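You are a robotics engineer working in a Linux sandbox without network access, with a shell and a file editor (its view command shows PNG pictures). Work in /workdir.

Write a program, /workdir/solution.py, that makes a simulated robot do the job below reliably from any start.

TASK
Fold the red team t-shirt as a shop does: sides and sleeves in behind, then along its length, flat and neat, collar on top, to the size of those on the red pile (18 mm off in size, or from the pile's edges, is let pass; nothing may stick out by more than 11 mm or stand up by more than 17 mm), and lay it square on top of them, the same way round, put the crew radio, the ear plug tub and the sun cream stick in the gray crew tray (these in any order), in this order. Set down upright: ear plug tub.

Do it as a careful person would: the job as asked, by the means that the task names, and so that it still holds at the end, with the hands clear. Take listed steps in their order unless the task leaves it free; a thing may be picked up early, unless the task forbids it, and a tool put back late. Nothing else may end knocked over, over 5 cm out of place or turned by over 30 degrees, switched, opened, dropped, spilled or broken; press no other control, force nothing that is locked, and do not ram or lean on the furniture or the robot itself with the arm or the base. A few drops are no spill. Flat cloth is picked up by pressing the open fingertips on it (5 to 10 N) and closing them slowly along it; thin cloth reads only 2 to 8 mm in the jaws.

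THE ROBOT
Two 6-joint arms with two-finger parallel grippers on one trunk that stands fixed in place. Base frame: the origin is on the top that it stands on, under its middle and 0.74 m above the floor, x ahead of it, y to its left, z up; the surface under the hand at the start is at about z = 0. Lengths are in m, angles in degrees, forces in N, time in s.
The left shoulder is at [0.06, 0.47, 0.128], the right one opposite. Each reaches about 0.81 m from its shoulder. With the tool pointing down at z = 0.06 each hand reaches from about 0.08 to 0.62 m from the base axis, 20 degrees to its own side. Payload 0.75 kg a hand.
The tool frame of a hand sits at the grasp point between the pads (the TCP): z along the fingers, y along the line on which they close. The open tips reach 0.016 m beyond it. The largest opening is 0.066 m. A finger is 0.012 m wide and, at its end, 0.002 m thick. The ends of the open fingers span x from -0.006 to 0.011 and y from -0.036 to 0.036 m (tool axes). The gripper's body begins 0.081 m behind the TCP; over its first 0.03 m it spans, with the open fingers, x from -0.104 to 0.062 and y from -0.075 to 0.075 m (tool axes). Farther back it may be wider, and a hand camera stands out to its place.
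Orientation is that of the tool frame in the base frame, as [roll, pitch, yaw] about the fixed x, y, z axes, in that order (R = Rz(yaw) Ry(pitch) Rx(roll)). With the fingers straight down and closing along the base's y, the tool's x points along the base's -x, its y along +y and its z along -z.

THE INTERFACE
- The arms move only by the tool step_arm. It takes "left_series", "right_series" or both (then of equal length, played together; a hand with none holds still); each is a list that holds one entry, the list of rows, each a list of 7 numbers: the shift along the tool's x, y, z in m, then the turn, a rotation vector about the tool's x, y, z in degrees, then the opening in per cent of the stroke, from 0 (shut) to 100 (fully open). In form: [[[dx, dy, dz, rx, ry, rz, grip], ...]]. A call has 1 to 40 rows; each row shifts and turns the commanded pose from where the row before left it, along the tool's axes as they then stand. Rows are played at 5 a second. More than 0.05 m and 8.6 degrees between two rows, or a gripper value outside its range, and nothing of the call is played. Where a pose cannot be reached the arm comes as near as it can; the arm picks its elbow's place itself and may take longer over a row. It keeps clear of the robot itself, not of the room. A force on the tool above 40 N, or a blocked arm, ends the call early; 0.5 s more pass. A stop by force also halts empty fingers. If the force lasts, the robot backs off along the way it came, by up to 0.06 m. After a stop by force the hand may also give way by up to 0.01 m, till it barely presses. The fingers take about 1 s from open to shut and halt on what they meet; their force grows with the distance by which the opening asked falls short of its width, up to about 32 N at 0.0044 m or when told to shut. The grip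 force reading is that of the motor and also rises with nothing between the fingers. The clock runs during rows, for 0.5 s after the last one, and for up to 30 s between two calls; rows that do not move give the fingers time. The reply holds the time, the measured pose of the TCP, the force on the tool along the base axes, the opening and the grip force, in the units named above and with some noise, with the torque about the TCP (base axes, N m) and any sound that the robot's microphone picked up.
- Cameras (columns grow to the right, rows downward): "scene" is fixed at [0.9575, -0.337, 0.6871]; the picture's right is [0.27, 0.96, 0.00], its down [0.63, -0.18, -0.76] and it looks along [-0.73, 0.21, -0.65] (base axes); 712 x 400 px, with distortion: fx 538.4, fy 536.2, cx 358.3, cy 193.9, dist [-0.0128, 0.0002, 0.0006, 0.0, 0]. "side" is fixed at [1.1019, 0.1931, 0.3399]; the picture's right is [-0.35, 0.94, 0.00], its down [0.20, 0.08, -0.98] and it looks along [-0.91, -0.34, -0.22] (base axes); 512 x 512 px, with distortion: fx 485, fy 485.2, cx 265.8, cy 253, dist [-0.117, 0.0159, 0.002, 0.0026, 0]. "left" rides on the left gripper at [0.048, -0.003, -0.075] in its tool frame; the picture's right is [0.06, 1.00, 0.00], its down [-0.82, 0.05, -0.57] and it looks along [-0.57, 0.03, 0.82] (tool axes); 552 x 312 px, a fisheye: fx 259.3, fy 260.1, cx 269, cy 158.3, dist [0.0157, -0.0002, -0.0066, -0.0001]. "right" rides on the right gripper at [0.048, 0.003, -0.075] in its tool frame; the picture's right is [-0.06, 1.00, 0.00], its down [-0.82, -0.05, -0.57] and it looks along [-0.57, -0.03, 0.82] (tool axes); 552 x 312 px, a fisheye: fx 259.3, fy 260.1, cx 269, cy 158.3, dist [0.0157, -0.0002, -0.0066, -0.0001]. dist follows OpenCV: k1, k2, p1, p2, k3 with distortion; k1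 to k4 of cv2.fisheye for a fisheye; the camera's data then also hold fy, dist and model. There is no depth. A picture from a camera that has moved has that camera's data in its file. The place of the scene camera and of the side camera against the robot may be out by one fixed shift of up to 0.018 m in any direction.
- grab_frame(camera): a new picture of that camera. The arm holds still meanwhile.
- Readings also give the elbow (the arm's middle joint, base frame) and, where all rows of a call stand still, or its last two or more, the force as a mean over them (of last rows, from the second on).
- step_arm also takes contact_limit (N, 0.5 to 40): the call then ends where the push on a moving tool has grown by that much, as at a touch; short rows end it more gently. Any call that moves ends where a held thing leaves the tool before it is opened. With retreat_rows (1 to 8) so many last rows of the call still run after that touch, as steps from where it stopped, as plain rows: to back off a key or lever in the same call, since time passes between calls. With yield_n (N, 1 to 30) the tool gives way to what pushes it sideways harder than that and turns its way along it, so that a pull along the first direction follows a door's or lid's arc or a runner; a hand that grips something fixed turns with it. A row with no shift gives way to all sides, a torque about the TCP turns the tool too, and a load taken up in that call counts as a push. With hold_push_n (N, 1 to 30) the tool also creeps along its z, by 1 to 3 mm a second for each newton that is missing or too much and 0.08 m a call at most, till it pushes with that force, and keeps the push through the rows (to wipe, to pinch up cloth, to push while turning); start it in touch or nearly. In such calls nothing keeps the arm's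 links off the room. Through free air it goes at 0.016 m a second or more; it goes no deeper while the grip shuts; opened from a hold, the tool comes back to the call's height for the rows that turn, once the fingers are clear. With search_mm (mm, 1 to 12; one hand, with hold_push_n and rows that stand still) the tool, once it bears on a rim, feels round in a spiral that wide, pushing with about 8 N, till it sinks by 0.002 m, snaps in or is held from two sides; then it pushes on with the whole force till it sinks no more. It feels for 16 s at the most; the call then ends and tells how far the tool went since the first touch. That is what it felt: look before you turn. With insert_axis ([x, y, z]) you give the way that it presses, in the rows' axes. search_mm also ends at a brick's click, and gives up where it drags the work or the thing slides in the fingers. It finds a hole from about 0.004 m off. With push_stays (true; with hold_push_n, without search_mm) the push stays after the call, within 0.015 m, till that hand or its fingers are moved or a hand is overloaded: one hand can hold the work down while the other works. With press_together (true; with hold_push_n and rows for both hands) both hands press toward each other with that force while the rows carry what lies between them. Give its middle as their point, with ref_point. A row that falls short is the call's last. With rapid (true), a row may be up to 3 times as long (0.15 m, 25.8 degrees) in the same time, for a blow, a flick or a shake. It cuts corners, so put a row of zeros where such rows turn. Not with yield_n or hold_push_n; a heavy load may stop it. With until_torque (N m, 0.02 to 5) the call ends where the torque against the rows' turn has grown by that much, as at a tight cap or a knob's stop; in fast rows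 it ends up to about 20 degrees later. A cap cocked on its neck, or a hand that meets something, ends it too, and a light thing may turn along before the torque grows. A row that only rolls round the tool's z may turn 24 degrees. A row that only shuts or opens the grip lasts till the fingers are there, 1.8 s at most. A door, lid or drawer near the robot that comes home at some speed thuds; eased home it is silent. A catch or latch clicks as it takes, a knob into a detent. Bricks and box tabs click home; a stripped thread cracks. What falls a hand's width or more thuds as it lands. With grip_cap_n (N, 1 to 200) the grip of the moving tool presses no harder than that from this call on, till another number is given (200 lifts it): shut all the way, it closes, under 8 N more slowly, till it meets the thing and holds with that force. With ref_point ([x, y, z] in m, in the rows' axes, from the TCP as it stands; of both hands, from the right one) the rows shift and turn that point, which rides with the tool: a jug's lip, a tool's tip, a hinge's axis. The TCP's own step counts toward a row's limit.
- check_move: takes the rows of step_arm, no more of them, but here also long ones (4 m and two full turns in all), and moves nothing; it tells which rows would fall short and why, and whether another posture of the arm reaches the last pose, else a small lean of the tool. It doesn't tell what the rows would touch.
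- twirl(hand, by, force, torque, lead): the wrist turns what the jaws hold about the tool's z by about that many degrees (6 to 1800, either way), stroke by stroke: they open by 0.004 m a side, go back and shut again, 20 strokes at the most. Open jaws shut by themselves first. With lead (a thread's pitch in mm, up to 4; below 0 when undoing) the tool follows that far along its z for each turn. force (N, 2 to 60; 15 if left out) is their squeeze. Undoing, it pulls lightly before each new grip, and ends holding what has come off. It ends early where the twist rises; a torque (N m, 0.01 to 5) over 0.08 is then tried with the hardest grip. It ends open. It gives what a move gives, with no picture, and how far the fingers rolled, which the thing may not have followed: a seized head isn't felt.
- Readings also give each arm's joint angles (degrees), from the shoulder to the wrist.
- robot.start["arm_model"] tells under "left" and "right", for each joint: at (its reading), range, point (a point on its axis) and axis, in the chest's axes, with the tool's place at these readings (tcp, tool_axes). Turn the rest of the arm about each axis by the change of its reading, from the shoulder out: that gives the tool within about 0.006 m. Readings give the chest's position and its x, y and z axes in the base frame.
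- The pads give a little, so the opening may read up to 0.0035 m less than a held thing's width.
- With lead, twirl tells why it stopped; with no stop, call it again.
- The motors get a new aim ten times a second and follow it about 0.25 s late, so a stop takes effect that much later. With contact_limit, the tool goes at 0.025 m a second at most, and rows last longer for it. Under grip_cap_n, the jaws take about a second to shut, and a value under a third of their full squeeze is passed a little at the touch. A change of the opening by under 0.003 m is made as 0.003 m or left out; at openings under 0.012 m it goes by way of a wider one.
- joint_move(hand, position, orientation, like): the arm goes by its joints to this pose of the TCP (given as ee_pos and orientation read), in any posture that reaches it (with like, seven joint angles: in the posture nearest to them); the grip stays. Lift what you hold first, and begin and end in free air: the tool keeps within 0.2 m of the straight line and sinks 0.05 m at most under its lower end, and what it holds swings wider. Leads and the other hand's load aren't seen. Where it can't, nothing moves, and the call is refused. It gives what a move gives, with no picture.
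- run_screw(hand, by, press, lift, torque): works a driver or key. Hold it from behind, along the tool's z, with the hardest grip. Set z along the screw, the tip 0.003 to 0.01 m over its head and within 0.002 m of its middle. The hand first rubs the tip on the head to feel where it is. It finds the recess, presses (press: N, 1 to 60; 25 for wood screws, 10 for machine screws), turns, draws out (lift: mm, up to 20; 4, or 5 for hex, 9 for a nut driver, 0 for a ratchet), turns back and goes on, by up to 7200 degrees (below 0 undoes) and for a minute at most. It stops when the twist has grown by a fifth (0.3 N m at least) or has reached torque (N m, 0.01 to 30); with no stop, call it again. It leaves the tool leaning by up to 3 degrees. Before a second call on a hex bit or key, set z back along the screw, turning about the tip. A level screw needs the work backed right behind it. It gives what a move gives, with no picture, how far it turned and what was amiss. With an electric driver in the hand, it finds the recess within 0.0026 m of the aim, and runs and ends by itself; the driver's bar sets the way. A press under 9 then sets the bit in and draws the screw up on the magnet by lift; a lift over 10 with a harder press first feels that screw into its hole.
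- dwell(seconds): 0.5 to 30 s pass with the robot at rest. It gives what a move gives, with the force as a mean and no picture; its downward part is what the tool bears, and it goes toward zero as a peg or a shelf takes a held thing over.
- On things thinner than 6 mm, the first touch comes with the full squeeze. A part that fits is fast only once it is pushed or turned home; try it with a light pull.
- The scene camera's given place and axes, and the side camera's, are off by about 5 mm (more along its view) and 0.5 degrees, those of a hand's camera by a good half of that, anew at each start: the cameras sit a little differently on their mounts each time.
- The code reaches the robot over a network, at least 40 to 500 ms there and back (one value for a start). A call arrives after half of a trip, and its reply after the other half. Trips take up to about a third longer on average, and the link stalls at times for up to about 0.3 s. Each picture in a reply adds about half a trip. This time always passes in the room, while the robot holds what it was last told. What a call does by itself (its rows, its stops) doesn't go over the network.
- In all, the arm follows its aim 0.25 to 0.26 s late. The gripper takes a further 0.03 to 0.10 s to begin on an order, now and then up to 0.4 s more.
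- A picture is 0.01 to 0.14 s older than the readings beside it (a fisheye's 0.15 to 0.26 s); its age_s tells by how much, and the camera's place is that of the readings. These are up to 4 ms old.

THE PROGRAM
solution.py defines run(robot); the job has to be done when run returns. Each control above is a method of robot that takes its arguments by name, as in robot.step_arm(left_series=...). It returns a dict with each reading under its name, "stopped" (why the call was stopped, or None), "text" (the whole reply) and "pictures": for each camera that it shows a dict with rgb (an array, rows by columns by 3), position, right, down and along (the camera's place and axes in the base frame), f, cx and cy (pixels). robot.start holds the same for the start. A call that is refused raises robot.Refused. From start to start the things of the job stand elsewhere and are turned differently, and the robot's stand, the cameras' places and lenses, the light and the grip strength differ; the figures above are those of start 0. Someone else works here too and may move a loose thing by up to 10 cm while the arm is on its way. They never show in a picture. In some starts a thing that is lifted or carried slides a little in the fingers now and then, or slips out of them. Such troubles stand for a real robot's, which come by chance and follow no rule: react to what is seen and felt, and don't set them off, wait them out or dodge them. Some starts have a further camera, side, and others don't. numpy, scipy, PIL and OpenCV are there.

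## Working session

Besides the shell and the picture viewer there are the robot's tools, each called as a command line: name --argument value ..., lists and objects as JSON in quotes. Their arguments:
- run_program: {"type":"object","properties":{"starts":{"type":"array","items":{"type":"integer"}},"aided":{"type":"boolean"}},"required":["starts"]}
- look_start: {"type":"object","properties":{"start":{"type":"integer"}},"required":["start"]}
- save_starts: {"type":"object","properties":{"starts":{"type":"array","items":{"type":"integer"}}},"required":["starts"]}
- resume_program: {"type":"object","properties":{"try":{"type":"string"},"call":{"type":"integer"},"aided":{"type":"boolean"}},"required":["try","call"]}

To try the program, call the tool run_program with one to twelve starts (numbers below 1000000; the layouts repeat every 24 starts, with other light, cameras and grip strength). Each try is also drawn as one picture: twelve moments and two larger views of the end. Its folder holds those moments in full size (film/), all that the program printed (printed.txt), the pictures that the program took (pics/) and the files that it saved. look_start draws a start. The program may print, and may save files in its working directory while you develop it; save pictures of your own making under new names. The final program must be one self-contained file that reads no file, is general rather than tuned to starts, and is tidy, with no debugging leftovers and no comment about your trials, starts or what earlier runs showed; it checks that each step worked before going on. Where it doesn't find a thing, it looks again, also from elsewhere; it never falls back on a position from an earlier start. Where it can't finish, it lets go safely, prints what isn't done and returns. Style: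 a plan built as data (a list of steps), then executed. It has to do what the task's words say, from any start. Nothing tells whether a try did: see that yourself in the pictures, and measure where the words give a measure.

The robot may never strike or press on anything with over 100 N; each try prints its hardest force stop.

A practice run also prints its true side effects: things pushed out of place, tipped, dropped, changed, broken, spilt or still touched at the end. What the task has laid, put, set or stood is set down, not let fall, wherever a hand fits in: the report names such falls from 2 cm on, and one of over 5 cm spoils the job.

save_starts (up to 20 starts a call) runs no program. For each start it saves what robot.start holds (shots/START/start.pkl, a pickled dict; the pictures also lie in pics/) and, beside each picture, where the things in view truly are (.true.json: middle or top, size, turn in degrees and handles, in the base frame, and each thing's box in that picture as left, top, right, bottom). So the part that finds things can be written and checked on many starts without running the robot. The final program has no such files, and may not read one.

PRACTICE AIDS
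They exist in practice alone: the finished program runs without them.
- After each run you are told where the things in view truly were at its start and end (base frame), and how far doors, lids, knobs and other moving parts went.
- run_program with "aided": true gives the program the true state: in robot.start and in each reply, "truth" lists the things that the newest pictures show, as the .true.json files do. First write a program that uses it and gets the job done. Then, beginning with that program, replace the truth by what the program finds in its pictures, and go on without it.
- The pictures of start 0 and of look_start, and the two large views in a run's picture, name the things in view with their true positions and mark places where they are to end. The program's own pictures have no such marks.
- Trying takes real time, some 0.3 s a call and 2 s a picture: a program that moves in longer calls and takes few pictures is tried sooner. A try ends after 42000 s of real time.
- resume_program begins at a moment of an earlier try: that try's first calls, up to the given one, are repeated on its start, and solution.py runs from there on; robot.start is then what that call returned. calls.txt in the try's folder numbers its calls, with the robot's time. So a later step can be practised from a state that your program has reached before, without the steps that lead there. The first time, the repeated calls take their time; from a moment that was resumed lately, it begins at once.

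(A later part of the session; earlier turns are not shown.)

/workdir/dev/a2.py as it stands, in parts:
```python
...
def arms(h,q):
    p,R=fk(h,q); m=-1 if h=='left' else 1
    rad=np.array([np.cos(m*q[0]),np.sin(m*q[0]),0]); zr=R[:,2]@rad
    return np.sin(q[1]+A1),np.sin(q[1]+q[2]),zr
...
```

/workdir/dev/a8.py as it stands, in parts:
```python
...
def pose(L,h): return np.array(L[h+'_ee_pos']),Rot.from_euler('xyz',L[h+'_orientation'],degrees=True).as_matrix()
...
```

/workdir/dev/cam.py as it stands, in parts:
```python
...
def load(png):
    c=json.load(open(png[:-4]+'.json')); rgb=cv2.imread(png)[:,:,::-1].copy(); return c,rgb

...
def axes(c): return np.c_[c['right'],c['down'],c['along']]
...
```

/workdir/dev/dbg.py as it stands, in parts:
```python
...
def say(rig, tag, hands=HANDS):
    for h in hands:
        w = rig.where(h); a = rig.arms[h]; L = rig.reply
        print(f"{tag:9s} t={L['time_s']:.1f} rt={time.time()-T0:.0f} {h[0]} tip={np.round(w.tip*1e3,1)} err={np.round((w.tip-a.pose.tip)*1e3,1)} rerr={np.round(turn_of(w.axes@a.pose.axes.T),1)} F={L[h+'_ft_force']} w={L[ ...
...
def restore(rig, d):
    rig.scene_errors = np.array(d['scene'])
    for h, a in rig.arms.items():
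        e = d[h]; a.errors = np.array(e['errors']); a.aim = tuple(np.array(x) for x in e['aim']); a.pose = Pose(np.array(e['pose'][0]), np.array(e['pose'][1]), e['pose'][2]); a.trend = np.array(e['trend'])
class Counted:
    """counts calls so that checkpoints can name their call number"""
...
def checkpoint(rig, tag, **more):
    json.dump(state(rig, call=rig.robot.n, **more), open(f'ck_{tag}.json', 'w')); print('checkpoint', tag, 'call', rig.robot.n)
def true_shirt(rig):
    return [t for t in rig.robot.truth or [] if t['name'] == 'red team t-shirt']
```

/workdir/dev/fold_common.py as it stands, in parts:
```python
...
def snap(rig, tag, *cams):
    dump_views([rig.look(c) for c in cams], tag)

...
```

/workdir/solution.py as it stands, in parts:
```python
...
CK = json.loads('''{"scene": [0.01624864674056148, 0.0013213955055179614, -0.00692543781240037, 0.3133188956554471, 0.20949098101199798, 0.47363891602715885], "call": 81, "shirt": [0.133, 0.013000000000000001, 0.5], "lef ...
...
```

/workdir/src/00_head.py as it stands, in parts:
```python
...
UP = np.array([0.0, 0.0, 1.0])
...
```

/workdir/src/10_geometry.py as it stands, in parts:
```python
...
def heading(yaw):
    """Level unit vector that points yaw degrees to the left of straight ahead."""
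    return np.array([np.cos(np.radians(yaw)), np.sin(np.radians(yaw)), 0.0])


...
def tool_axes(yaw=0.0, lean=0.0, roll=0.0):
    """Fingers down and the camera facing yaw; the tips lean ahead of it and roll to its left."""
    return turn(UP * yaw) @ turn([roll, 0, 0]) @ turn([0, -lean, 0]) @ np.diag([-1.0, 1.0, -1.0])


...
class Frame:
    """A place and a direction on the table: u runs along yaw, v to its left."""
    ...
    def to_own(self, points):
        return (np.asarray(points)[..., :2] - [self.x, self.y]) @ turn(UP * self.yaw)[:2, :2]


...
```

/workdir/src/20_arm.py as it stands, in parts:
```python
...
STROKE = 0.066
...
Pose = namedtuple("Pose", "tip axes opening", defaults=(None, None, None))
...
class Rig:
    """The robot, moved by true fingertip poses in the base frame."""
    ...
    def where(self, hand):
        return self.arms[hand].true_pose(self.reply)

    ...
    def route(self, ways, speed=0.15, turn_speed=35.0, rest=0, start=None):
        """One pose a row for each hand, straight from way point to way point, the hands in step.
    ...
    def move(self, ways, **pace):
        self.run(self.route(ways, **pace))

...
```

```bash
cd /workdir && cat dev/fold_common.py dev/b.sh dev/dbg.py dev/sv.py dev/e15.py
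```

```text
PRESS_DEPTH = 0.008

def lean_to_reach(arm, tip, yaw, margin=0.004):
    for lean in range(0, 46):
        if arm.stretch(tip, tool_axes(yaw, lean)) <= WRIST_REACH - margin:
            break
    return lean

def pinch(rig, grips, opening=0.036, depth=PRESS_DEPTH):
    rig.move({h: [Pose(p.tip + 0.10 * UP, p.axes, opening), Pose(p.tip + 0.025 * UP)] for h, p in grips.items()}, speed=0.2, rest=1)
    say(rig, 'above', grips)
    rows = rig.route({h: [Pose(p.tip - depth * UP)] for h, p in grips.items()}, speed=0.05, rest=1)
    for h in rows:
        last = rows[h][-1]
        rows[h] += [last._replace(opening=o, tip=last.tip + 0.0002 * (-1) ** i * UP) for i, o in enumerate([*np.arange(opening - 0.006, 0.0125, -0.006), 0, 0, 0, 0, 0])]
    rig.run(rows)
    say(rig, 'closed', grips)
    if min(rig.reply[h + '_grip_force'] for h in grips) < 12:
        rig.run({h: [rig.arms[h].pose._replace(tip=p.tip + 0.003 * UP)] * 2 for h, p in grips.items()})
        say(rig, 'closed2', grips)

def snap(rig, tag, *cams):
    dump_views([rig.look(c) for c in cams], tag)

def looks(rig, tag, items):
    vs = []
    for h, p, yaw, lean in items:
        rig.move({h: [Pose(np.array(p, float), tool_axes(yaw, lean), STROKE)]}, speed=0.22, rest=2); vs.append(rig.look(h))
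        rig.move({h: [rest_pose(h)]}, speed=0.22)
    dump_views(vs, tag)

def side_fold(rig, shirt, s, v_line, drag, tag, u_s=0.055, u_h=0.465, h_s=0.19, h_h=0.105, t_s=0.20, t_h=0.135, roll=30, film=True,
              path=((0.12, 0.14), (0.4, 0.62), (0.6, 0.76), (0.8, 0.88), (1, 1))):
    hem, top = ('right', 'left') if s < 0 else ('left', 'right')
    at = {hem: shirt.at(u_h, v_line, CLOTH_Z), top: shirt.at(u_s, v_line, CLOTH_Z)}
    lean = {h: lean_to_reach(rig.arms[h], at[h], shirt.yaw) for h in at}
    print('lean', lean)
    pinch(rig, {h: Pose(at[h], tool_axes(shirt.yaw, lean[h])) for h in at})
    span = u_h - u_s + 0.003
    def both(in_s, z_s, in_h, z_h, f, r):
        du = np.sqrt(span ** 2 - (in_s - in_h) ** 2 - (z_s - z_h) ** 2)
        uh = u_h + 0.005 * f
        tilt = np.degrees(np.arctan2(z_s - z_h, du)); yaw = shirt.yaw + np.degrees(np.arctan2(s * (in_s - in_h), du))
        return {hem: Pose(shirt.at(uh, v_line - s * in_h, z_h), tool_axes(yaw, lean[hem] - tilt * 0.5, -s * r)),
                top: Pose(shirt.at(uh - du, v_line - s * in_s, z_s), tool_axes(yaw, lean[top] - tilt))}
    i_s, i_h = t_s - drag, t_h - drag
    def ways(points): return {h: [p[h] for p in points] for h in at}
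    rig.move(ways([both(i_s * f ** 1.6, 0.008 + (h_s - 0.008) * f, i_h * f ** 1.6, 0.008 + (h_h - 0.008) * f, f, roll * f) for f in (0.0, 0.2, 0.45, 0.72, 1.0)]), speed=0.17)
    say(rig, 'up')
    if film: snap(rig, tag + '_up', 'scene', 'side')
    pts = [both(i_s - t_s * a, h_s + (0.013 - h_s) * b, i_h - t_h * a, h_h + (0.013 - h_h) * b, 1 - a, roll * min(1, 2.4 - 2 * a)) for a, b in path]
    if film:
        rig.move(ways(pts[:2]), speed=0.15); snap(rig, tag + '_m1', 'scene')
        rig.move(ways(pts[2:3]), speed=0.15); snap(rig, tag + '_m2', 'scene')
        rig.move(ways(pts[3:]), speed=0.15)
        snap(rig, tag + '_down', 'scene', 'side')
    else:
        rig.move(ways(pts), speed=0.15)
    say(rig, 'down')
    out = s * heading(shirt.yaw + 90)
    rig.move({h: [Pose(p.tip + 0.004 * out, None, 0.018), Pose(p.tip + 0.012 * out, None, 0.024), Pose(p.tip + 0.022 * out + 0.006 * UP), Pose(p.tip + 0.03 * out + 0.03 * UP), Pose(p.tip + 0.03 * out + 0.12 * UP)] for h, p in pts[-1].items()}, speed=0.12)
    rig.move({h: [rest_pose(h)] for h in HANDS}, speed=0.22)
    snap(rig, tag + '_end', 'scene', 'side'); print(true_shirt(rig))

def length_fold(rig, shirt, tag, u_f=0.26, v=0.082, lean=25, height=0.262, back=0.21, travel=0.285, film=True, opening=0.04,
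                path=((0.1, 0.1), (0.45, 0.55), (0.8, 0.88), (1, 1))):
    def both(u, z, spread=0.002, roll=0):
        return {h: Pose(shirt.at(u, a.side * (v + spread), z), tool_axes(shirt.yaw - 90 * a.side, lean, -a.side * roll)) for h, a in rig.arms.items()}
    def ways(points): return {h: [p[h] for p in points] for h in HANDS}
    pinch(rig, both(u_f, CLOTH_Z + 0.002, 0), opening)
    rig.move(ways([both(u_f - back * f ** 1.6, 0.01 + (height - 0.01) * f) for f in (0.0, 0.2, 0.45, 0.72, 1.0)]), speed=0.17)
    say(rig, 'up')
    if film: snap(rig, tag + '_up', 'scene', 'side')
    pts = [both(u_f - back + travel * a, height + (0.02 - height) * b, roll=20 * a) for a, b in path]
    if film:
        rig.move(ways(pts[:2]), speed=0.15); snap(rig, tag + '_m1', 'scene', 'side')
        rig.move(ways(pts[2:]), speed=0.15)
        snap(rig, tag + '_down', 'scene', 'side')
    else:
        rig.move(ways(pts), speed=0.15)
    say(rig, 'down')
    out = heading(shirt.yaw)
    rig.move({h: [Pose(p.tip + 0.004 * out, None, 0.020), Pose(p.tip + 0.012 * out, None, 0.028), Pose(p.tip + 0.022 * out + 0.006 * UP), Pose(p.tip + 0.03 * out + 0.03 * UP), Pose(p.tip + 0.03 * out + 0.12 * UP)] for h, p in pts[-1].items()}, speed=0.12)
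    rig.move({h: [rest_pose(h)] for h in HANDS}, speed=0.22)
    snap(rig, tag + '_end', 'scene', 'side'); print(true_shirt(rig))

def quick_fold(rig, shirt, tag, rows, u_f=0.26, v=0.082, lean=25, opening=0.04):
    def both(u, z, spread=0.002, roll=0):
        return {h: Pose(shirt.at(u, a.side * (v + spread), z), tool_axes(shirt.yaw - 90 * a.side, lean, -a.side * roll), 0) for h, a in rig.arms.items()}
    pinch(rig, both(u_f, CLOTH_Z + 0.002, 0), opening)
    pts = [both(u_f + du, z, roll=r) for du, z, r in rows]
    t = rig.reply['time_s']
    rig.run({h: [p[h] for p in pts] for h in HANDS}, rapid=True)
    say(rig, 'down'); print('rows', len(rows), 'took', rig.reply['time_s'] - t)
    out = heading(shirt.yaw)
    rig.move({h: [Pose(p.tip + 0.004 * out, None, 0.020), Pose(p.tip + 0.012 * out, None, 0.028), Pose(p.tip + 0.022 * out + 0.006 * UP), Pose(p.tip + 0.03 * out + 0.03 * UP), Pose(p.tip + 0.03 * out + 0.12 * UP)] for h, p in pts[-1].items()}, speed=0.12)
    rig.move({h: [rest_pose(h)] for h in HANDS}, speed=0.22)
    snap(rig, tag + '_end', 'scene', 'side'); print(true_shirt(rig))

def stroke(rig, shirt, tag, legs, u_f=0.26, v=0.082, lean=25, opening=0.04, speed=0.17, z0=0.005, film=True):
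    def both(u, z, spread=0.002, roll=0):
        return {h: Pose(shirt.at(u, a.side * (v + spread), z), tool_axes(shirt.yaw - 90 * a.side, lean, -a.side * roll), 0) for h, a in rig.arms.items()}
    pinch(rig, both(u_f, z0, 0), opening)
    for i, leg in enumerate(legs):
        pts = [both(u_f + du, z, roll=r) for du, z, r in leg]
        rig.move({h: [p[h] for p in pts] for h in HANDS}, speed=speed)
        if film: snap(rig, f'{tag}_m{i}', 'scene', 'side')
    say(rig, 'down')
    out = heading(shirt.yaw)
    rig.move({h: [Pose(p.tip + 0.004 * out, None, 0.020), Pose(p.tip + 0.012 * out, None, 0.028), Pose(p.tip + 0.022 * out + 0.006 * UP), Pose(p.tip + 0.03 * out + 0.03 * UP), Pose(p.tip + 0.02 * out + 0.12 * UP)] for h, p in pts[-1].items()}, speed=0.12)
    rig.move({h: [rest_pose(h)] for h in HANDS}, speed=0.22)
    snap(rig, tag + '_end', 'scene', 'side'); print(true_shirt(rig))
#!/bin/bash
# b.sh exp.py [checkpoint.json]
cd /workdir
cat src/[0-8]*.py dev/dbg.py dev/fold_common.py > solution.py
if [ -n "$2" ]; then echo "CK = json.loads('''$(cat $2)''')" >> solution.py; python3 -c "import json;print('resume at call',json.load(open('$2'))['call'])"; fi
cat $1 >> solution.py; python3 -m py_compile solution.py; date
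import pickle, json, time
np.set_printoptions(linewidth=200, suppress=True, precision=4)
T0 = time.time()
def say(rig, tag, hands=HANDS):
    for h in hands:
        w = rig.where(h); a = rig.arms[h]; L = rig.reply
        print(f"{tag:9s} t={L['time_s']:.1f} rt={time.time()-T0:.0f} {h[0]} tip={np.round(w.tip*1e3,1)} err={np.round((w.tip-a.pose.tip)*1e3,1)} rerr={np.round(turn_of(w.axes@a.pose.axes.T),1)} F={L[h+'_ft_force']} w={L[h+'_width']} g={L[h+'_grip_force']}")
def dump_views(views, name):
    out = []
    for v in views:
        p, A = v.place(); c = dict(v.picture); c['position'] = p; c['right'], c['down'], c['along'] = A.T; c['name'] = v.camera; out.append(c)
    pickle.dump(out, open(name + '.pkl', 'wb'))
def state(rig, **more):
    d = dict(scene=rig.scene_errors.tolist(), **more)
    for h, a in rig.arms.items():
        d[h] = dict(errors=a.errors.tolist(), aim=[x.tolist() for x in a.aim], pose=[a.pose.tip.tolist(), a.pose.axes.tolist(), a.pose.opening], trend=a.trend.tolist())
    return d
def restore(rig, d):
    rig.scene_errors = np.array(d['scene'])
    for h, a in rig.arms.items():
        e = d[h]; a.errors = np.array(e['errors']); a.aim = tuple(np.array(x) for x in e['aim']); a.pose = Pose(np.array(e['pose'][0]), np.array(e['pose'][1]), e['pose'][2]); a.trend = np.array(e['trend'])
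class Counted:
    """counts calls so that checkpoints can name their call number"""
    def __init__(s, robot, n=0): s._r = robot; s.n = n; s.start = robot.start; s.Refused = robot.Refused; s.truth = robot.start.get('truth')
    def __getattr__(s, name):
        f = getattr(s._r, name)
        def g(*a, **k):
            s.n += 1; r = f(*a, **k)
            if r.get('truth'): s.truth = r['truth']
            return r
        return g
def checkpoint(rig, tag, **more):
    json.dump(state(rig, call=rig.robot.n, **more), open(f'ck_{tag}.json', 'w')); print('checkpoint', tag, 'call', rig.robot.n)
def true_shirt(rig):
    return [t for t in rig.robot.truth or [] if t['name'] == 'red team t-shirt']
import sys, glob, pickle, cv2, numpy as np
sys.path.insert(0,'dev'); from cam import *
# sv.py run out cols H item...   item = tag:index[:o[:z]] (o = ortho)   env X0 X1 Y0 Y1
import os
run,out,cols,H=sys.argv[1],sys.argv[2],int(sys.argv[3]),int(sys.argv[4])
d=sorted(glob.glob(f'runs/{run}*'))[0]
B=[float(x) for x in os.environ.get('B','0.05,0.68,-0.25,0.35').split(',')]
CR=os.environ.get('CR')
ims=[]
for it in sys.argv[5:]:
    p=it.split(':'); vs=pickle.load(open(f'{d}/{p[0]}.pkl','rb'))
    for i in (range(len(vs)) if len(p)<2 or p[1]=='' else [int(p[1])]):
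        c=vs[i]; im=c['rgb']
        if len(p)>2: im=ortho(c,im,*B,z=float(p[3]) if len(p)>3 else 0.004,res=(B[1]-B[0])/H)
        elif CR and c['name'] in ('scene','side'):
            a=[float(x) for x in CR.split(',')]
            P=project(c,[[x,y,z] for x in B[:2] for y in B[2:] for z in (0,a[0])]); lo=np.maximum(P.min(0),0).astype(int); hi=P.max(0).astype(int)
            im=im[lo[1]:hi[1],lo[0]:hi[0]]
        im=cv2.resize(im,(int(im.shape[1]*H/im.shape[0]),H),interpolation=cv2.INTER_CUBIC)
        im=np.clip(255*(im/255.)**0.8*1.15,0,255).astype(np.uint8)[:,:,::-1].copy()
        cv2.putText(im,f'{p[0]}:{i} {c["name"]}',(4,H-8),0,0.5,(0,255,255),1); ims.append(im)
rows=[np.hstack(ims[i:i+cols]) for i in range(0,len(ims),cols)]
W=max(r.shape[1] for r in rows)
cv2.imwrite(f'view/{out}.png',np.vstack([np.pad(r,((0,0),(0,W-r.shape[1]),(0,0))) for r in rows]))
def run(robot):
    rig = Rig(Counted(robot, CK['call'])); restore(rig, CK)
    shirt = Frame(0.136, 0.012, -0.4)
    stroke(rig, shirt, 'f', [[(0, .012, 0), (-.015, .05, 0), (-.07, .11, 0), (-.14, .15, 0), (-.21, .165, 0), (-.17, .19, 0), (-.135, .228, 0), (-.09, .22, 0), (0.0, .175, 0), (.07, .11, 0), (.12, .05, 0), (.15, .02, 0)]], u_f=0.266, speed=0.24, film=False)
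    checkpoint(rig, 'f')
```

```bash
cd /workdir && ls view runs/018_start15 runs/014_start15 && cat runs/018_start15/printed.txt && cat runs/014_start15/printed.txt && cat dev/e11.py dev/e12.py dev/e7.py dev/e8.py
```

```text
runs/014_start15:
calls.txt
ck_f.json
f_end.pkl
f_m0.pkl
f_m1.pkl
f_m2.pkl
f_m3.pkl
film
film.png
pics
printed.txt
solution.py

runs/018_start15:
calls.txt
ck_f.json
f_end.pkl
film
film.png
pics
printed.txt
solution.py

view:
a.png
m.png
o.png
scenes0.png
scenes1.png
above     t=138.0 rt=4 l tip=[401.4  93.9  31.3] err=[-1.2  1.8  1.3] rerr=[ 0.2  0.1 -0.1] F=[1.3, -0.6, 3.8] w=0.0397 g=0.0
above     t=138.0 rt=4 r tip=[401.3 -71.   33.6] err=[-0.1  0.9  3.6] rerr=[ 0.2 -0.2 -0.1] F=[1.1, 1.1, 2.1] w=0.0401 g=0.1
closed    t=141.6 rt=38 l tip=[402.   88.5   6.7] err=[-0.6 -3.6  9.5] rerr=[-0.9 -0.4  0.1] F=[1.4, -1.2, 8.1] w=0.0068 g=5.1
closed    t=141.6 rt=38 r tip=[402.9 -66.7   7.8] err=[ 1.5  5.2 10.6] rerr=[ 1.1 -0.8  0.1] F=[-1.4, -1.4, 7.7] w=0.0072 g=5.0
closed2   t=142.9 rt=57 l tip=[400.7  90.2  10.9] err=[-1.8 -2.   2.9] rerr=[-0.2  0.1 -0.2] F=[2.2, -1.7, -4.3] w=0.0049 g=4.2
closed2   t=142.9 rt=57 r tip=[400.7 -70.1  10. ] err=[-0.7  1.8  2. ] rerr=[ 0.1 -0.1  0.2] F=[-0.1, 0.5, -3.8] w=0.0061 g=3.0
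down      t=147.8 rt=112 l tip=[551.7  90.6  23.5] err=[-0.9 -2.4  3.5] rerr=[-0.1  0.1  0.1] F=[-12.7, 6.3, 0.6] w=0.004 g=22.2
down      t=147.8 rt=112 r tip=[551.3 -71.4  21.7] err=[-0.1  3.5  1.7] rerr=[-0.1  0.1 -0.1] F=[-13.2, -8.2, 0.3] w=0.0042 g=22.2
[{'name': 'red team t-shirt', 'centre': [0.449, 0.012, 0.012], 'corners': [[0.552, 0.118, 0.024], [0.332, 0.128, 0.008], [0.332, -0.11, 0.021], [0.556, -0.096, 0.021]], 'top_z': 0.036, 'own_corners': [[0.347, -0.091, 0.005], [0.361, 0.142, 0.012], [0.387, -0.001, 0.014], [0.396, 0.023, 0.006]], 'lies_open': 0.33, 'neck': [0.318, 0.01, 0.002]}]
checkpoint f call 89
above     t=138.0 rt=5 l tip=[395.2  94.3  30.2] err=[-1.3  2.1  0.2] rerr=[ 0.1 -0.1  0.1] F=[1.3, -0.6, 3.8] w=0.0397 g=0.0
above     t=138.0 rt=5 r tip=[394.8 -70.7  33.3] err=[-0.6  1.1  3.3] rerr=[-0.1 -0.1  0. ] F=[1.0, 1.2, 2.1] w=0.0401 g=0.1
closed    t=141.6 rt=42 l tip=[397.6  89.3   6.5] err=[ 1.  -2.8  9.3] rerr=[-0.8 -0.7  0.5] F=[-1.5, 0.9, 7.8] w=0.0072 g=4.9
closed    t=141.6 rt=42 r tip=[397.1 -65.6   7.8] err=[ 1.7  6.2 10.6] rerr=[ 1.2 -0.8 -0.3] F=[1.0, 0.7, 8.9] w=0.0072 g=6.5
closed2   t=142.8 rt=59 l tip=[395.7  91.7  10.4] err=[-0.9 -0.5  2.4] rerr=[ 0.  -0.   0.1] F=[0.5, 0.1, -4.3] w=0.0063 g=2.4
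closed2   t=142.8 rt=59 r tip=[394.1 -69.9   9.5] err=[-1.4  1.9  1.5] rerr=[ 0.1 -0.1  0.4] F=[0.3, 0.8, -4.1] w=0.0059 g=4.2
down      t=154.2 rt=176 l tip=[604.3  91.4  19.3] err=[-2.3 -1.3 -0.7] rerr=[ 0.3  0.5 -0.3] F=[-0.2, 0.3, 3.5] w=0.0042 g=22.3
down      t=154.2 rt=176 r tip=[606.5 -73.4  23.9] err=[1.1 1.9 3.9] rerr=[ 0.2 -0.4 -0.2] F=[3.6, 1.6, 2.5] w=0.0053 g=2.6
[{'name': 'red team t-shirt', 'centre': [0.506, 0.009, 0.013], 'corners': [[0.392, 0.126, 0.011], [0.387, -0.101, 0.005], [0.605, -0.098, 0.012], [0.613, 0.115, 0.016]], 'top_z': 0.036, 'own_corners': [[0.49, -0.053, 0.001], [0.486, 0.048, 0.001], [0.449, -0.022, 0.016], [0.466, 0.038, 0.017]], 'lies_open': 0.31, 'neck': [0.377, 0.014, 0.002]}]
checkpoint f call 100
def run(robot):
    rig = Rig(Counted(robot, CK['call'])); restore(rig, CK)
    shirt = Frame(0.136, 0.012, -0.4)
    stroke(rig, shirt, 'f', [[(0, .012, 0), (-.015, .05, 0), (-.07, .11, 0), (-.14, .15, 0), (-.21, .16, 0)], [(-.04, .15, 0)], [(.08, .12, 0)], [(.17, .055, 0), (.21, .02, 0)]])
    checkpoint(rig, 'f')
def run(robot):
    rig = Rig(Counted(robot, CK['call'])); restore(rig, CK)
    shirt = Frame(0.136, 0.012, -0.4)
    stroke(rig, shirt, 'f', [[(0, .012, 0), (-.015, .05, 0), (-.07, .11, 0), (-.14, .15, 0), (-.21, .16, 0), (-.10, .175, 0), (0.0, .19, 0)], [(.08, .14, 0)], [(.15, .06, 0), (.19, .02, 0)]])
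    checkpoint(rig, 'f')
def run(robot):
    rig = Rig(Counted(robot, CK['call'])); restore(rig, CK)
    shirt = Frame(*CK['shirt'])
    side_fold(rig, shirt, -1, -0.1075, 0.04, 'r')
    looks(rig, 'r_looks', [('right', (0.38, -0.25, 0.08), 80, 15)])
    checkpoint(rig, 'r', shirt=[shirt.x, shirt.y - 0.06, shirt.yaw])
def run(robot):
    rig = Rig(Counted(robot, CK['call'])); restore(rig, CK)
    shirt = Frame(0.133, -0.007, 0.5)
    side_fold(rig, shirt, 1, 0.1045, 0.005, 'l')
    looks(rig, 'l_looks', [('left', (0.38, 0.20, 0.14), -80, 0)])
    checkpoint(rig, 'l', shirt=[shirt.x, shirt.y + 0.02, shirt.yaw])
```

View /workdir/start0/pics/000_scene.png

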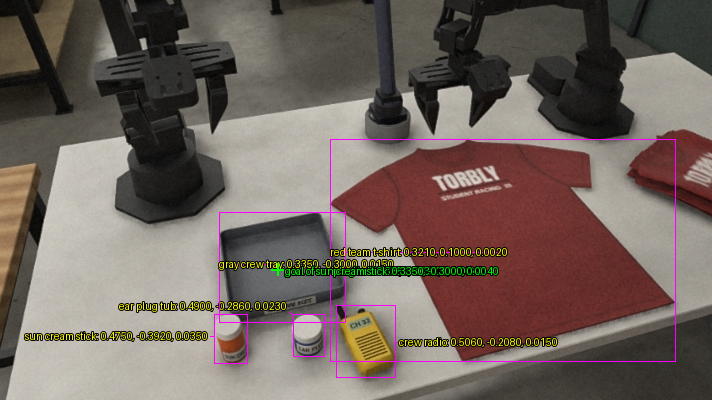

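```bash
cd /workdir && ls shots/15 shots/15/pics; python3 -c "
import json,glob
for f in sorted(glob.glob('shots/15/pics/*.true.json'))[:4]:
    print(f)
    d=json.load(open(f))
    for t in (d if isinstance(d,list) else d.get('things',d)): print('  ',t)
"; tail -3 runs/015_start15/printed.txt; B=0.28,0.68,-0.2,0.2 CR=0.05 python3 dev/sv.py 015 a 2 400 f_end
```

```text
shots/15:
pics
start.pkl

shots/15/pics:
000_left.json
000_left.png
000_left.true.json
000_right.json
000_right.png
000_right.true.json
000_scene.json
000_scene.png
000_scene.true.json
000_side.json
000_side.png
000_side.true.json
shots/15/pics/000_left.true.json
   {'name': 'red team t-shirt', 'centre': [0.371, 0.05, 0.002], 'corners': [[0.631, 0.232, 0.003], [0.244, 0.324, 0.003], [0.244, -0.224, 0.003], [0.631, -0.132, 0.002]], 'top_z': 0.007, 'own_corners': [[0.631, -0.132, 0.002], [0.631, 0.232, 0.003], [0.244, 0.324, 0.003], [0.244, -0.224, 0.003]], 'lies_open': 1.0, 'neck': [0.147, 0.05, 0.002], 'box': [-26, -130, 184, 187]}
   {'name': 'crew radio', 'centre': [0.566, -0.198, 0.015], 'size': [0.052, 0.12, 0.03], 'yaw': 71.0, 'tilt': 0, 'foot_top_z': [0.0, 0.03], 'box': [-27, 130, -8, 171]}
   {'name': 'gray crew tray', 'top': [0.385, -0.35, 0.004], 'size': [0.174, 0.174], 'yaw': 90.0}
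   {'name': 'ear plug tub', 'centre': [0.586, -0.372, 0.023], 'size': [0.042, 0.042, 0.045], 'yaw': 115.0, 'tilt': 0, 'foot_top_z': [0.0, 0.045]}
   {'name': 'sun cream stick', 'centre': [0.516, -0.395, 0.035], 'size': [0.036, 0.036, 0.07], 'yaw': 90.0, 'tilt': 0, 'foot_top_z': [0.0, 0.07]}
   {'name': 'folded team t-shirt', 'centre': [0.414, 0.472, 0.031], 'size': [0.215, 0.244, 0.021], 'yaw': 95.0, 'tilt': 0, 'foot_top_z': [0.021, 0.041], 'box': [146, -52, 405, 161]}
   {'name': 'folded team t-shirt', 'centre': [0.414, 0.466, 0.01], 'size': [0.215, 0.244, 0.021], 'yaw': 92.0, 'tilt': 0, 'foot_top_z': [-0.002, 0.022]}
   {'name': 'gray crew tray', 'centre': [0.385, -0.35, 0.015], 'size': [0.18, 0.18, 0.03], 'yaw': 90.0, 'tilt': 0, 'foot_top_z': [0.0, 0.03]}
shots/15/pics/000_right.true.json
   {'name': 'red team t-shirt', 'centre': [0.371, 0.05, 0.002], 'corners': [[0.631, 0.232, 0.003], [0.244, 0.324, 0.003], [0.244, -0.224, 0.003], [0.631, -0.132, 0.002]], 'top_z': 0.007, 'own_corners': [[0.631, -0.132, 0.002], [0.631, 0.232, 0.003], [0.244, 0.324, 0.003], [0.244, -0.224, 0.003]], 'lies_open': 1.0, 'neck': [0.147, 0.05, 0.002], 'box': [346, -69, 564, 206]}
   {'name': 'crew radio', 'centre': [0.566, -0.198, 0.015], 'size': [0.052, 0.12, 0.03], 'yaw': 71.0, 'tilt': 0, 'foot_top_z': [0.0, 0.03], 'box': [333, 162, 374, 212]}
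   {'name': 'gray crew tray', 'top': [0.385, -0.35, 0.004], 'size': [0.174, 0.174], 'yaw': 90.0}
   {'name': 'ear plug tub', 'centre': [0.586, -0.372, 0.023], 'size': [0.042, 0.042, 0.045], 'yaw': 115.0, 'tilt': 0, 'foot_top_z': [0.0, 0.045], 'box': [259, 183, 281, 212]}
   {'name': 'sun cream stick', 'centre': [0.516, -0.395, 0.035], 'size': [0.036, 0.036, 0.07], 'yaw': 90.0, 'tilt': 0, 'foot_top_z': [0.0, 0.07], 'box': [245, 154, 268, 194]}
   {'name': 'folded team t-shirt', 'centre': [0.414, 0.472, 0.031], 'size': [0.215, 0.244, 0.021], 'yaw': 95.0, 'tilt': 0, 'foot_top_z': [0.021, 0.041], 'box': [551, 110, 565, 156]}
   {'name': 'folded team t-shirt', 'centre': [0.414, 0.466, 0.01], 'size': [0.215, 0.244, 0.021], 'yaw': 92.0, 'tilt': 0, 'foot_top_z': [-0.002, 0.022], 'box': [543, 96, 565, 145]}
   {'name': 'gray crew tray', 'centre': [0.385, -0.35, 0.015], 'size': [0.18, 0.18, 0.03], 'yaw': 90.0, 'tilt': 0, 'foot_top_z': [0.0, 0.03], 'box': [217, 45, 350, 155]}
shots/15/pics/000_scene.true.json
   {'name': 'red team t-shirt', 'centre': [0.371, 0.05, 0.002], 'corners': [[0.631, 0.232, 0.003], [0.244, 0.324, 0.003], [0.244, -0.224, 0.003], [0.631, -0.132, 0.002]], 'top_z': 0.007, 'own_corners': [[0.631, -0.132, 0.002], [0.631, 0.232, 0.003], [0.244, 0.324, 0.003], [0.244, -0.224, 0.003]], 'lies_open': 1.0, 'neck': [0.147, 0.05, 0.002], 'box': [255, 155, 518, 353]}
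   {'name': 'crew radio', 'centre': [0.566, -0.198, 0.015], 'size': [0.052, 0.12, 0.03], 'yaw': 71.0, 'tilt': 0, 'foot_top_z': [0.0, 0.03], 'box': [212, 279, 264, 345]}
   {'name': 'gray crew tray', 'top': [0.385, -0.35, 0.004], 'size': [0.174, 0.174], 'yaw': 90.0}
   {'name': 'ear plug tub', 'centre': [0.586, -0.372, 0.023], 'size': [0.042, 0.042, 0.045], 'yaw': 115.0, 'tilt': 0, 'foot_top_z': [0.0, 0.045], 'box': [120, 297, 154, 333]}
   {'name': 'sun cream stick', 'centre': [0.516, -0.395, 0.035], 'size': [0.036, 0.036, 0.07], 'yaw': 90.0, 'tilt': 0, 'foot_top_z': [0.0, 0.07], 'box': [118, 257, 151, 297]}
   {'name': 'folded team t-shirt', 'centre': [0.414, 0.472, 0.031], 'size': [0.215, 0.244, 0.021], 'yaw': 95.0, 'tilt': 0, 'foot_top_z': [0.021, 0.041], 'box': [545, 198, 692, 295]}
   {'name': 'folded team t-shirt', 'centre': [0.414, 0.466, 0.01], 'size': [0.215, 0.244, 0.021], 'yaw': 92.0, 'tilt': 0, 'foot_top_z': [-0.002, 0.022], 'box': [541, 212, 684, 306]}
   {'name': 'gray crew tray', 'centre': [0.385, -0.35, 0.015], 'size': [0.18, 0.18, 0.03], 'yaw': 90.0, 'tilt': 0, 'foot_top_z': [0.0, 0.03], 'box': [121, 193, 236, 271]}
shots/15/pics/000_side.true.json
   {'name': 'red team t-shirt', 'centre': [0.371, 0.05, 0.002], 'corners': [[0.631, 0.232, 0.003], [0.244, 0.324, 0.003], [0.244, -0.224, 0.003], [0.631, -0.132, 0.002]], 'top_z': 0.007, 'own_corners': [[0.631, -0.132, 0.002], [0.631, 0.232, 0.003], [0.244, 0.324, 0.003], [0.244, -0.224, 0.003]], 'lies_open': 1.0, 'neck': [0.147, 0.05, 0.002], 'box': [103, 291, 422, 437]}
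   {'name': 'crew radio', 'centre': [0.566, -0.198, 0.015], 'size': [0.052, 0.12, 0.03], 'yaw': 71.0, 'tilt': 0, 'foot_top_z': [0.0, 0.03], 'box': [94, 308, 151, 333]}
   {'name': 'gray crew tray', 'top': [0.385, -0.35, 0.004], 'size': [0.174, 0.174], 'yaw': 90.0}
   {'name': 'ear plug tub', 'centre': [0.586, -0.372, 0.023], 'size': [0.042, 0.042, 0.045], 'yaw': 115.0, 'tilt': 0, 'foot_top_z': [0.0, 0.045], 'box': [81, 283, 100, 306]}
   {'name': 'sun cream stick', 'centre': [0.516, -0.395, 0.035], 'size': [0.036, 0.036, 0.07], 'yaw': 90.0, 'tilt': 0, 'foot_top_z': [0.0, 0.07], 'box': [107, 266, 123, 298]}
   {'name': 'folded team t-shirt', 'centre': [0.414, 0.472, 0.031], 'size': [0.215, 0.244, 0.021], 'yaw': 95.0, 'tilt': 0, 'foot_top_z': [0.021, 0.041], 'box': [318, 393, 543, 532]}
   {'name': 'folded team t-shirt', 'centre': [0.414, 0.466, 0.01], 'size': [0.215, 0.244, 0.021], 'yaw': 92.0, 'tilt': 0, 'foot_top_z': [-0.002, 0.022], 'box': [310, 451, 536, 532]}
   {'name': 'gray crew tray', 'centre': [0.385, -0.35, 0.015], 'size': [0.18, 0.18, 0.03], 'yaw': 90.0, 'tilt': 0, 'foot_top_z': [0.0, 0.03], 'box': [127, 266, 217, 306]}
down      t=152.5 rt=164 r tip=[582.6 -74.5  20.9] err=[-2.8  0.6  0.9] rerr=[-0.3  0.4  0.1] F=[-9.0, -4.5, 1.3] w=0.0055 g=3.2
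[{'name': 'red team t-shirt', 'centre': [0.479, 0.012, 0.012], 'corners': [[0.371, 0.137, 0.008], [0.361, -0.1, 0.011], [0.582, -0.099, 0.012], [0.591, 0.116, 0.016]], 'top_z': 0.036, 'own_corners': [[0.419, -0.053, 0.001], [0.412, 0.067, 0.001], [0.415, -0.002, 0.015], [0.434, 0.036, 0.012]], 'lies_open': 0.32, 'neck': [0.352, 0.016, 0.002]}]
checkpoint f call 97
```

View /workdir/view/a.png

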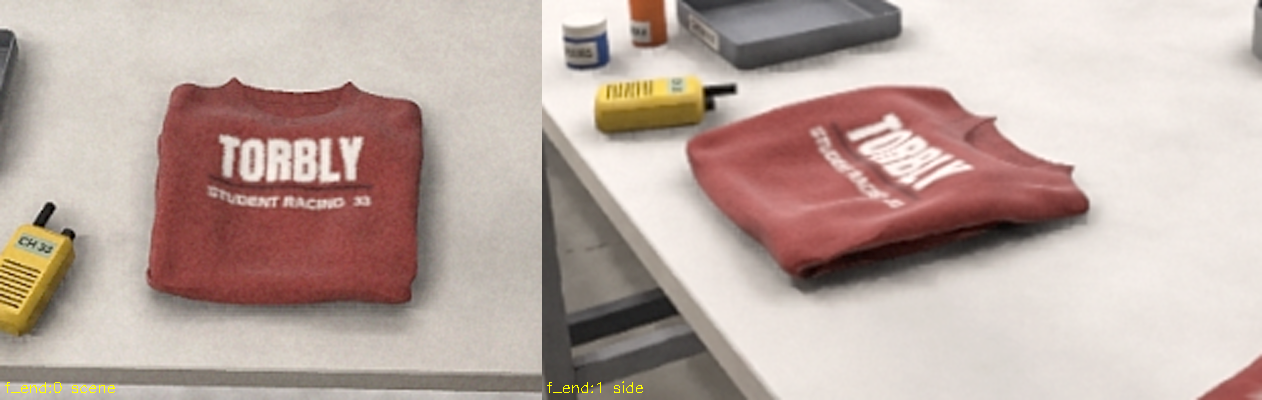

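```bash
cd /workdir && cat > dev/e16.py <<'EOF'
def run(robot):
    rig = Rig(Counted(robot, CK['call'])); restore(rig, CK)
    edge = Frame(0.477, 0.124, -2.0)     # middle of the left edge
    pile = Frame(0.414, 0.472, 5.0)
    roll, w = -45, 0.05
    def lower(frame, v, z, w, roll=roll, u=0):
        A = tool_axes(frame.yaw, 0, roll)
        return Pose(frame.at(u, v, z) - A[:, 1] * w / 2, A, w)
    rig.move({'left': [lower(edge, 0.03, 0.10, w), lower(edge, 0.02, 0.02, w)]}, speed=0.2, rest=1)
    say(rig, 'above', ['left'])
    rig.move({'left': [lower(edge, 0.015, -0.003, w), lower(edge, -0.02, -0.003, w)]}, speed=0.05, rest=1)
    say(rig, 'under', ['left']); snap(rig, 't0', 'scene', 'side', 'left')
    p = rig.arms['left'].pose
    rows = [p._replace(tip=p.tip - p.axes[:, 1] * 0.002 * (i + 1), opening=o) for i, o in enumerate([0.042, 0.034, 0.026, 0.018, 0.0, 0, 0, 0])]
    rows = rows[:5] + [rows[4]._replace(tip=rows[4].tip + 0.0002 * (-1) ** i * UP) for i in range(4)]
    rig.run({'left': rows})
    say(rig, 'closed', ['left']); snap(rig, 't1', 'scene', 'side')
    depth = -edge.to_own(rig.where('left').tip)[1]; print('depth', depth)
    def at(frame, v, z, roll=roll): return Pose(frame.at(0, v, z), tool_axes(frame.yaw, 0, roll), 0)
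    end = 0.1075 - depth
    rig.move({'left': [at(edge, 0.0, 0.07), at(pile, -0.25, 0.10), at(pile, -0.14, 0.11)]}, speed=0.15)
    say(rig, 'up', ['left']); snap(rig, 't2', 'scene', 'side')
    rig.move({'left': [at(pile, -0.04, 0.11)]}, speed=0.15)
    snap(rig, 't3', 'scene', 'side')
    rig.move({'left': [at(pile, end - 0.04, 0.10), at(pile, end, 0.062)]}, speed=0.15)
    say(rig, 'down', ['left']); snap(rig, 't4', 'scene', 'side')
    p = rig.arms['left'].pose
    rig.move({'left': [Pose(p.tip + 0.001 * UP, None, 0.03), Pose(p.tip + 0.004 * UP + 0.01 * heading(95), None, 0.036), Pose(p.tip + 0.008 * UP + 0.07 * heading(95)), Pose(p.tip + 0.1 * UP + 0.09 * heading(95))]}, speed=0.1)
    rig.move({'left': [Pose(np.array([0.26, 0.47, 0.26]), tool_axes(5, -15), STROKE)]}, rest=2)
    snap(rig, 't5', 'scene', 'side', 'left'); print(true_shirt(rig))
EOF
dev/b.sh dev/e16.py runs/015_start15/ck_f.json
```

```text
resume at call 97
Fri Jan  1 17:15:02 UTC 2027
```

resume_program --try "015_start15" --call 97 --aided true

```text
start 15: the program ran to its end; ended at 187 s after 22 calls; force stops 0; side effects: none; picture: runs/019_start15/film.png
truly, at the start (base frame, m): red team t-shirt middle [0.371, 0.05, 0.002], its own corners (two of the hem, then the upper outer ends) [[0.631, -0.132, 0.002], [0.631, 0.232, 0.003], [0.244, 0.324, 0.003], [0.244, -0.224, 0.003]], the middle of its top edge [0.147, 0.05, 0.002], 100% lying open; crew radio middle [0.566, -0.198, 0.015], turned 71.0 degrees; gray crew tray top [0.385, -0.35, 0.004], turned 90.0 degrees; ear plug tub middle [0.586, -0.372, 0.023], turned 115.0 degrees; sun cream stick middle [0.516, -0.395, 0.035], turned 90.0 degrees; folded team t-shirt middle [0.414, 0.472, 0.031], turned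 95.0 degrees; folded team t-shirt middle [0.414, 0.466, 0.01], turned 92.0 degrees; gray crew tray middle [0.385, -0.35, 0.015], turned 90.0 degrees
truly, at the end (base frame, m): red team t-shirt middle [0.409, 0.451, 0.056], its own corners (two of the hem, then the upper outer ends) [[0.323, 0.36, 0.029], [0.343, 0.51, 0.043], [0.351, 0.439, 0.057], [0.367, 0.475, 0.057]], the middle of its top edge [0.3, 0.459, 0.043], 26% lying open; crew radio middle [0.566, -0.198, 0.015], turned 71.0 degrees; gray crew tray top [0.385, -0.35, 0.004], turned 90.0 degrees; ear plug tub middle [0.586, -0.372, 0.023], turned 115.0 degrees; sun cream stick middle [0.516, -0.395, 0.035], turned 90.0 degrees; gray crew tray middle [0.385, -0.35, 0.015], turned 90.0 degrees; folded team t-shirt middle [0.414, 0.472, 0.031], turned 95.0 degrees; folded team t-shirt middle [0.414, 0.466, 0.01], turned 92.0 degrees
above     t=164.0 rt=215 l tip=[475.3 124.9  38.5] err=[-1.8 -1.4  0.8] rerr=[-0.1 -0.1  0.1] F=[1.3, -0.2, 3.4] w=0.05 g=0.0
under     t=166.5 rt=228 l tip=[477.4  87.3  19.2] err=[1.8 0.9 4.6] rerr=[-0.1  0.2  0.5] F=[-7.8, 5.7, 1.9] w=0.05 g=0.0
closed    t=170.4 rt=280 l tip=[475.5  78.5  23.8] err=[ 0.1 -0.8  2.3] rerr=[-0.1  0.1  0.1] F=[1.1, -1.0, -2.4] w=0.0076 g=20.6
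depth 0.045544289805066675
up        t=174.3 rt=339 l tip=[426.8 331.9 110.9] err=[ 0.6 -0.7  0.9] rerr=[-0.1 -0.3 -0.1] F=[6.2, 0.2, -2.0] w=0.0076 g=20.7
down      t=179.4 rt=411 l tip=[407.7 530.   64.2] err=[-0.9 -3.8  2.2] rerr=[-0.2  0.  -0.3] F=[-4.8, -3.7, 1.1] w=0.0076 g=20.9
[{'name': 'red team t-shirt', 'centre': [0.409, 0.451, 0.056], 'corners': [[0.454, 0.559, 0.06], [0.337, 0.563, 0.065], [0.296, 0.342, 0.05], [0.517, 0.348, 0.044]], 'top_z': 0.089, 'own_corners': [[0.323, 0.36, 0.029], [0.343, 0.51, 0.043], [0.351, 0.439, 0.057], [0.367, 0.475, 0.057]], 'lies_open': 0.26, 'neck': [0.3, 0.459, 0.043]}]
```

```bash
cd /workdir && B=0.25,0.62,-0.12,0.3 CR=0.14 python3 dev/sv.py 019 a 4 300 t0:0 t0:1 t1:0 t1:1 t2:0 t2:1 && B=0.25,0.58,0.15,0.66 CR=0.14 python3 dev/sv.py 019 o 3 330 t3:0 t3:1 t4:0 t5:0 t5:1 t5:2 && python3 -c "
import cv2,numpy as np
a,b=cv2.imread('view/a.png'),cv2.imread('view/o.png');W=max(a.shape[1],b.shape[1])
cv2.imwrite('view/a.png',np.vstack([np.pad(r,((0,0),(0,W-r.shape[1]),(0,0))) for r in (a,b)]))"
```

```text
(no output)
```

View /workdir/view/a.png

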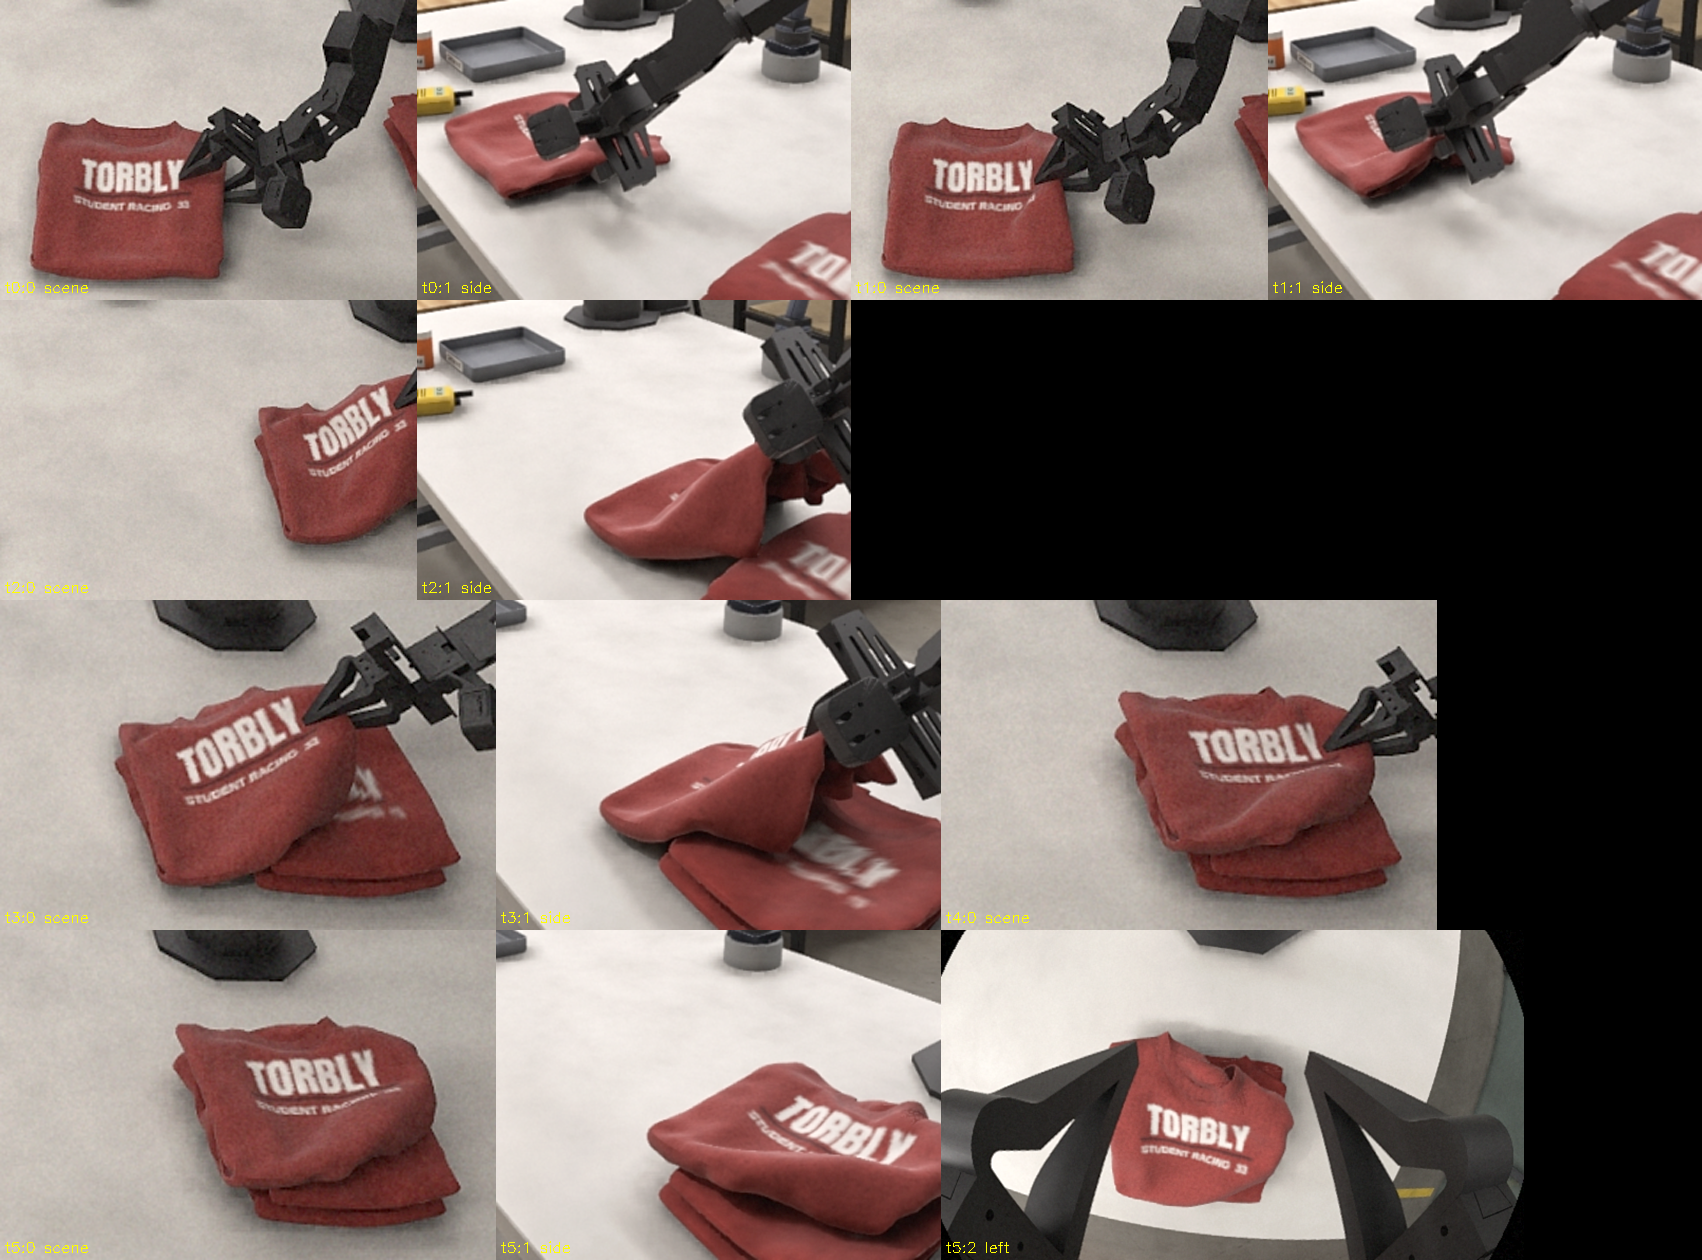

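```bash
cd /workdir
cat >> dev/fold_common.py <<'EOF'

def scoop(rig, edge, base_z, roll=-45, w=0.05, under=0.012, hand='left'):
    def lower(v, z):
        A = tool_axes(edge.yaw, 0, roll)
        return Pose(edge.at(0, v, base_z + z) - A[:, 1] * w / 2, A, w)
    rows = rig.route({hand: [lower(0.03, 0.08), lower(0.02, 0.015)]}, speed=0.2, rest=1)
    rig.run(rows)
    rows = rig.route({hand: [lower(0.015, -0.003), lower(-under, -0.003)]}, speed=0.06)[hand]
    p = rows[-1]
    rows += [p._replace(opening=o) for o in [0.042, 0.034, 0.026, 0.018]]
    rows += [p._replace(opening=0, tip=p.tip + 0.0002 * (-1) ** i * UP) for i in range(4)]
    rig.run({hand: rows})
    say(rig, 'closed', [hand])
    return -edge.to_own(rig.where(hand).tip)[1]

def let_go(rig, yaw, hand='left'):
    p = rig.arms[hand].pose; out = heading(yaw + 90)
    rig.move({hand: [Pose(p.tip + 0.001 * UP, None, 0.022), Pose(p.tip + 0.003 * UP + 0.008 * out, None, 0.03), Pose(p.tip + 0.005 * UP + 0.06 * out), Pose(p.tip + 0.08 * UP + 0.08 * out)]}, speed=0.12)
EOF
cat > dev/e17.py <<'EOF'
def run(robot):
    rig = Rig(Counted(robot, CK['call'])); restore(rig, CK)
    edge = Frame(0.410, 0.131, -2.0)
    pile = Frame(0.414, 0.472, 5.0)
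    depth = scoop(rig, edge, 0.0); print('depth', depth)
    a, b = rig.arms['left'].pose.tip, pile.at(-0.094, 0.005)
    def at(f, z):
        p = a + f * (b - a); p[2] = z
        return Pose(p, tool_axes(-2 - 25 * (1 - np.exp(-2.1 * f)), 0, -45), 0)
    rig.move({'left': [at(0.1, 0.035), at(0.35, 0.045), at(0.6, 0.085), at(0.72, 0.085)]}, speed=0.15)
    snap(rig, 't1', 'scene', 'side')
    rig.move({'left': [at(0.85, 0.075), at(1, 0.062)]}, speed=0.15)
    say(rig, 'down', ['left']); snap(rig, 't2', 'scene', 'side')
    let_go(rig, -24)
    rig.move({'left': [Pose(np.array([0.26, 0.42, 0.26]), tool_axes(5, -15), STROKE)]}, rest=2)
    snap(rig, 't3', 'scene', 'side', 'left'); print(true_shirt(rig))
    checkpoint(rig, 't')
EOF
dev/b.sh dev/e17.py runs/015_start15/ck_f.json
cat > dev/two.py <<'EOF'
import cv2,numpy as np,sys
ims=[cv2.imread(f'view/{n}.png') for n in sys.argv[2:]];W=max(a.shape[1] for a in ims)
cv2.imwrite(f'view/{sys.argv[1]}.png',np.vstack([np.pad(r,((0,0),(0,W-r.shape[1]),(0,0))) for r in ims]))
EOF
```

```text
resume at call 97
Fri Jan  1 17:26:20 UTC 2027
```

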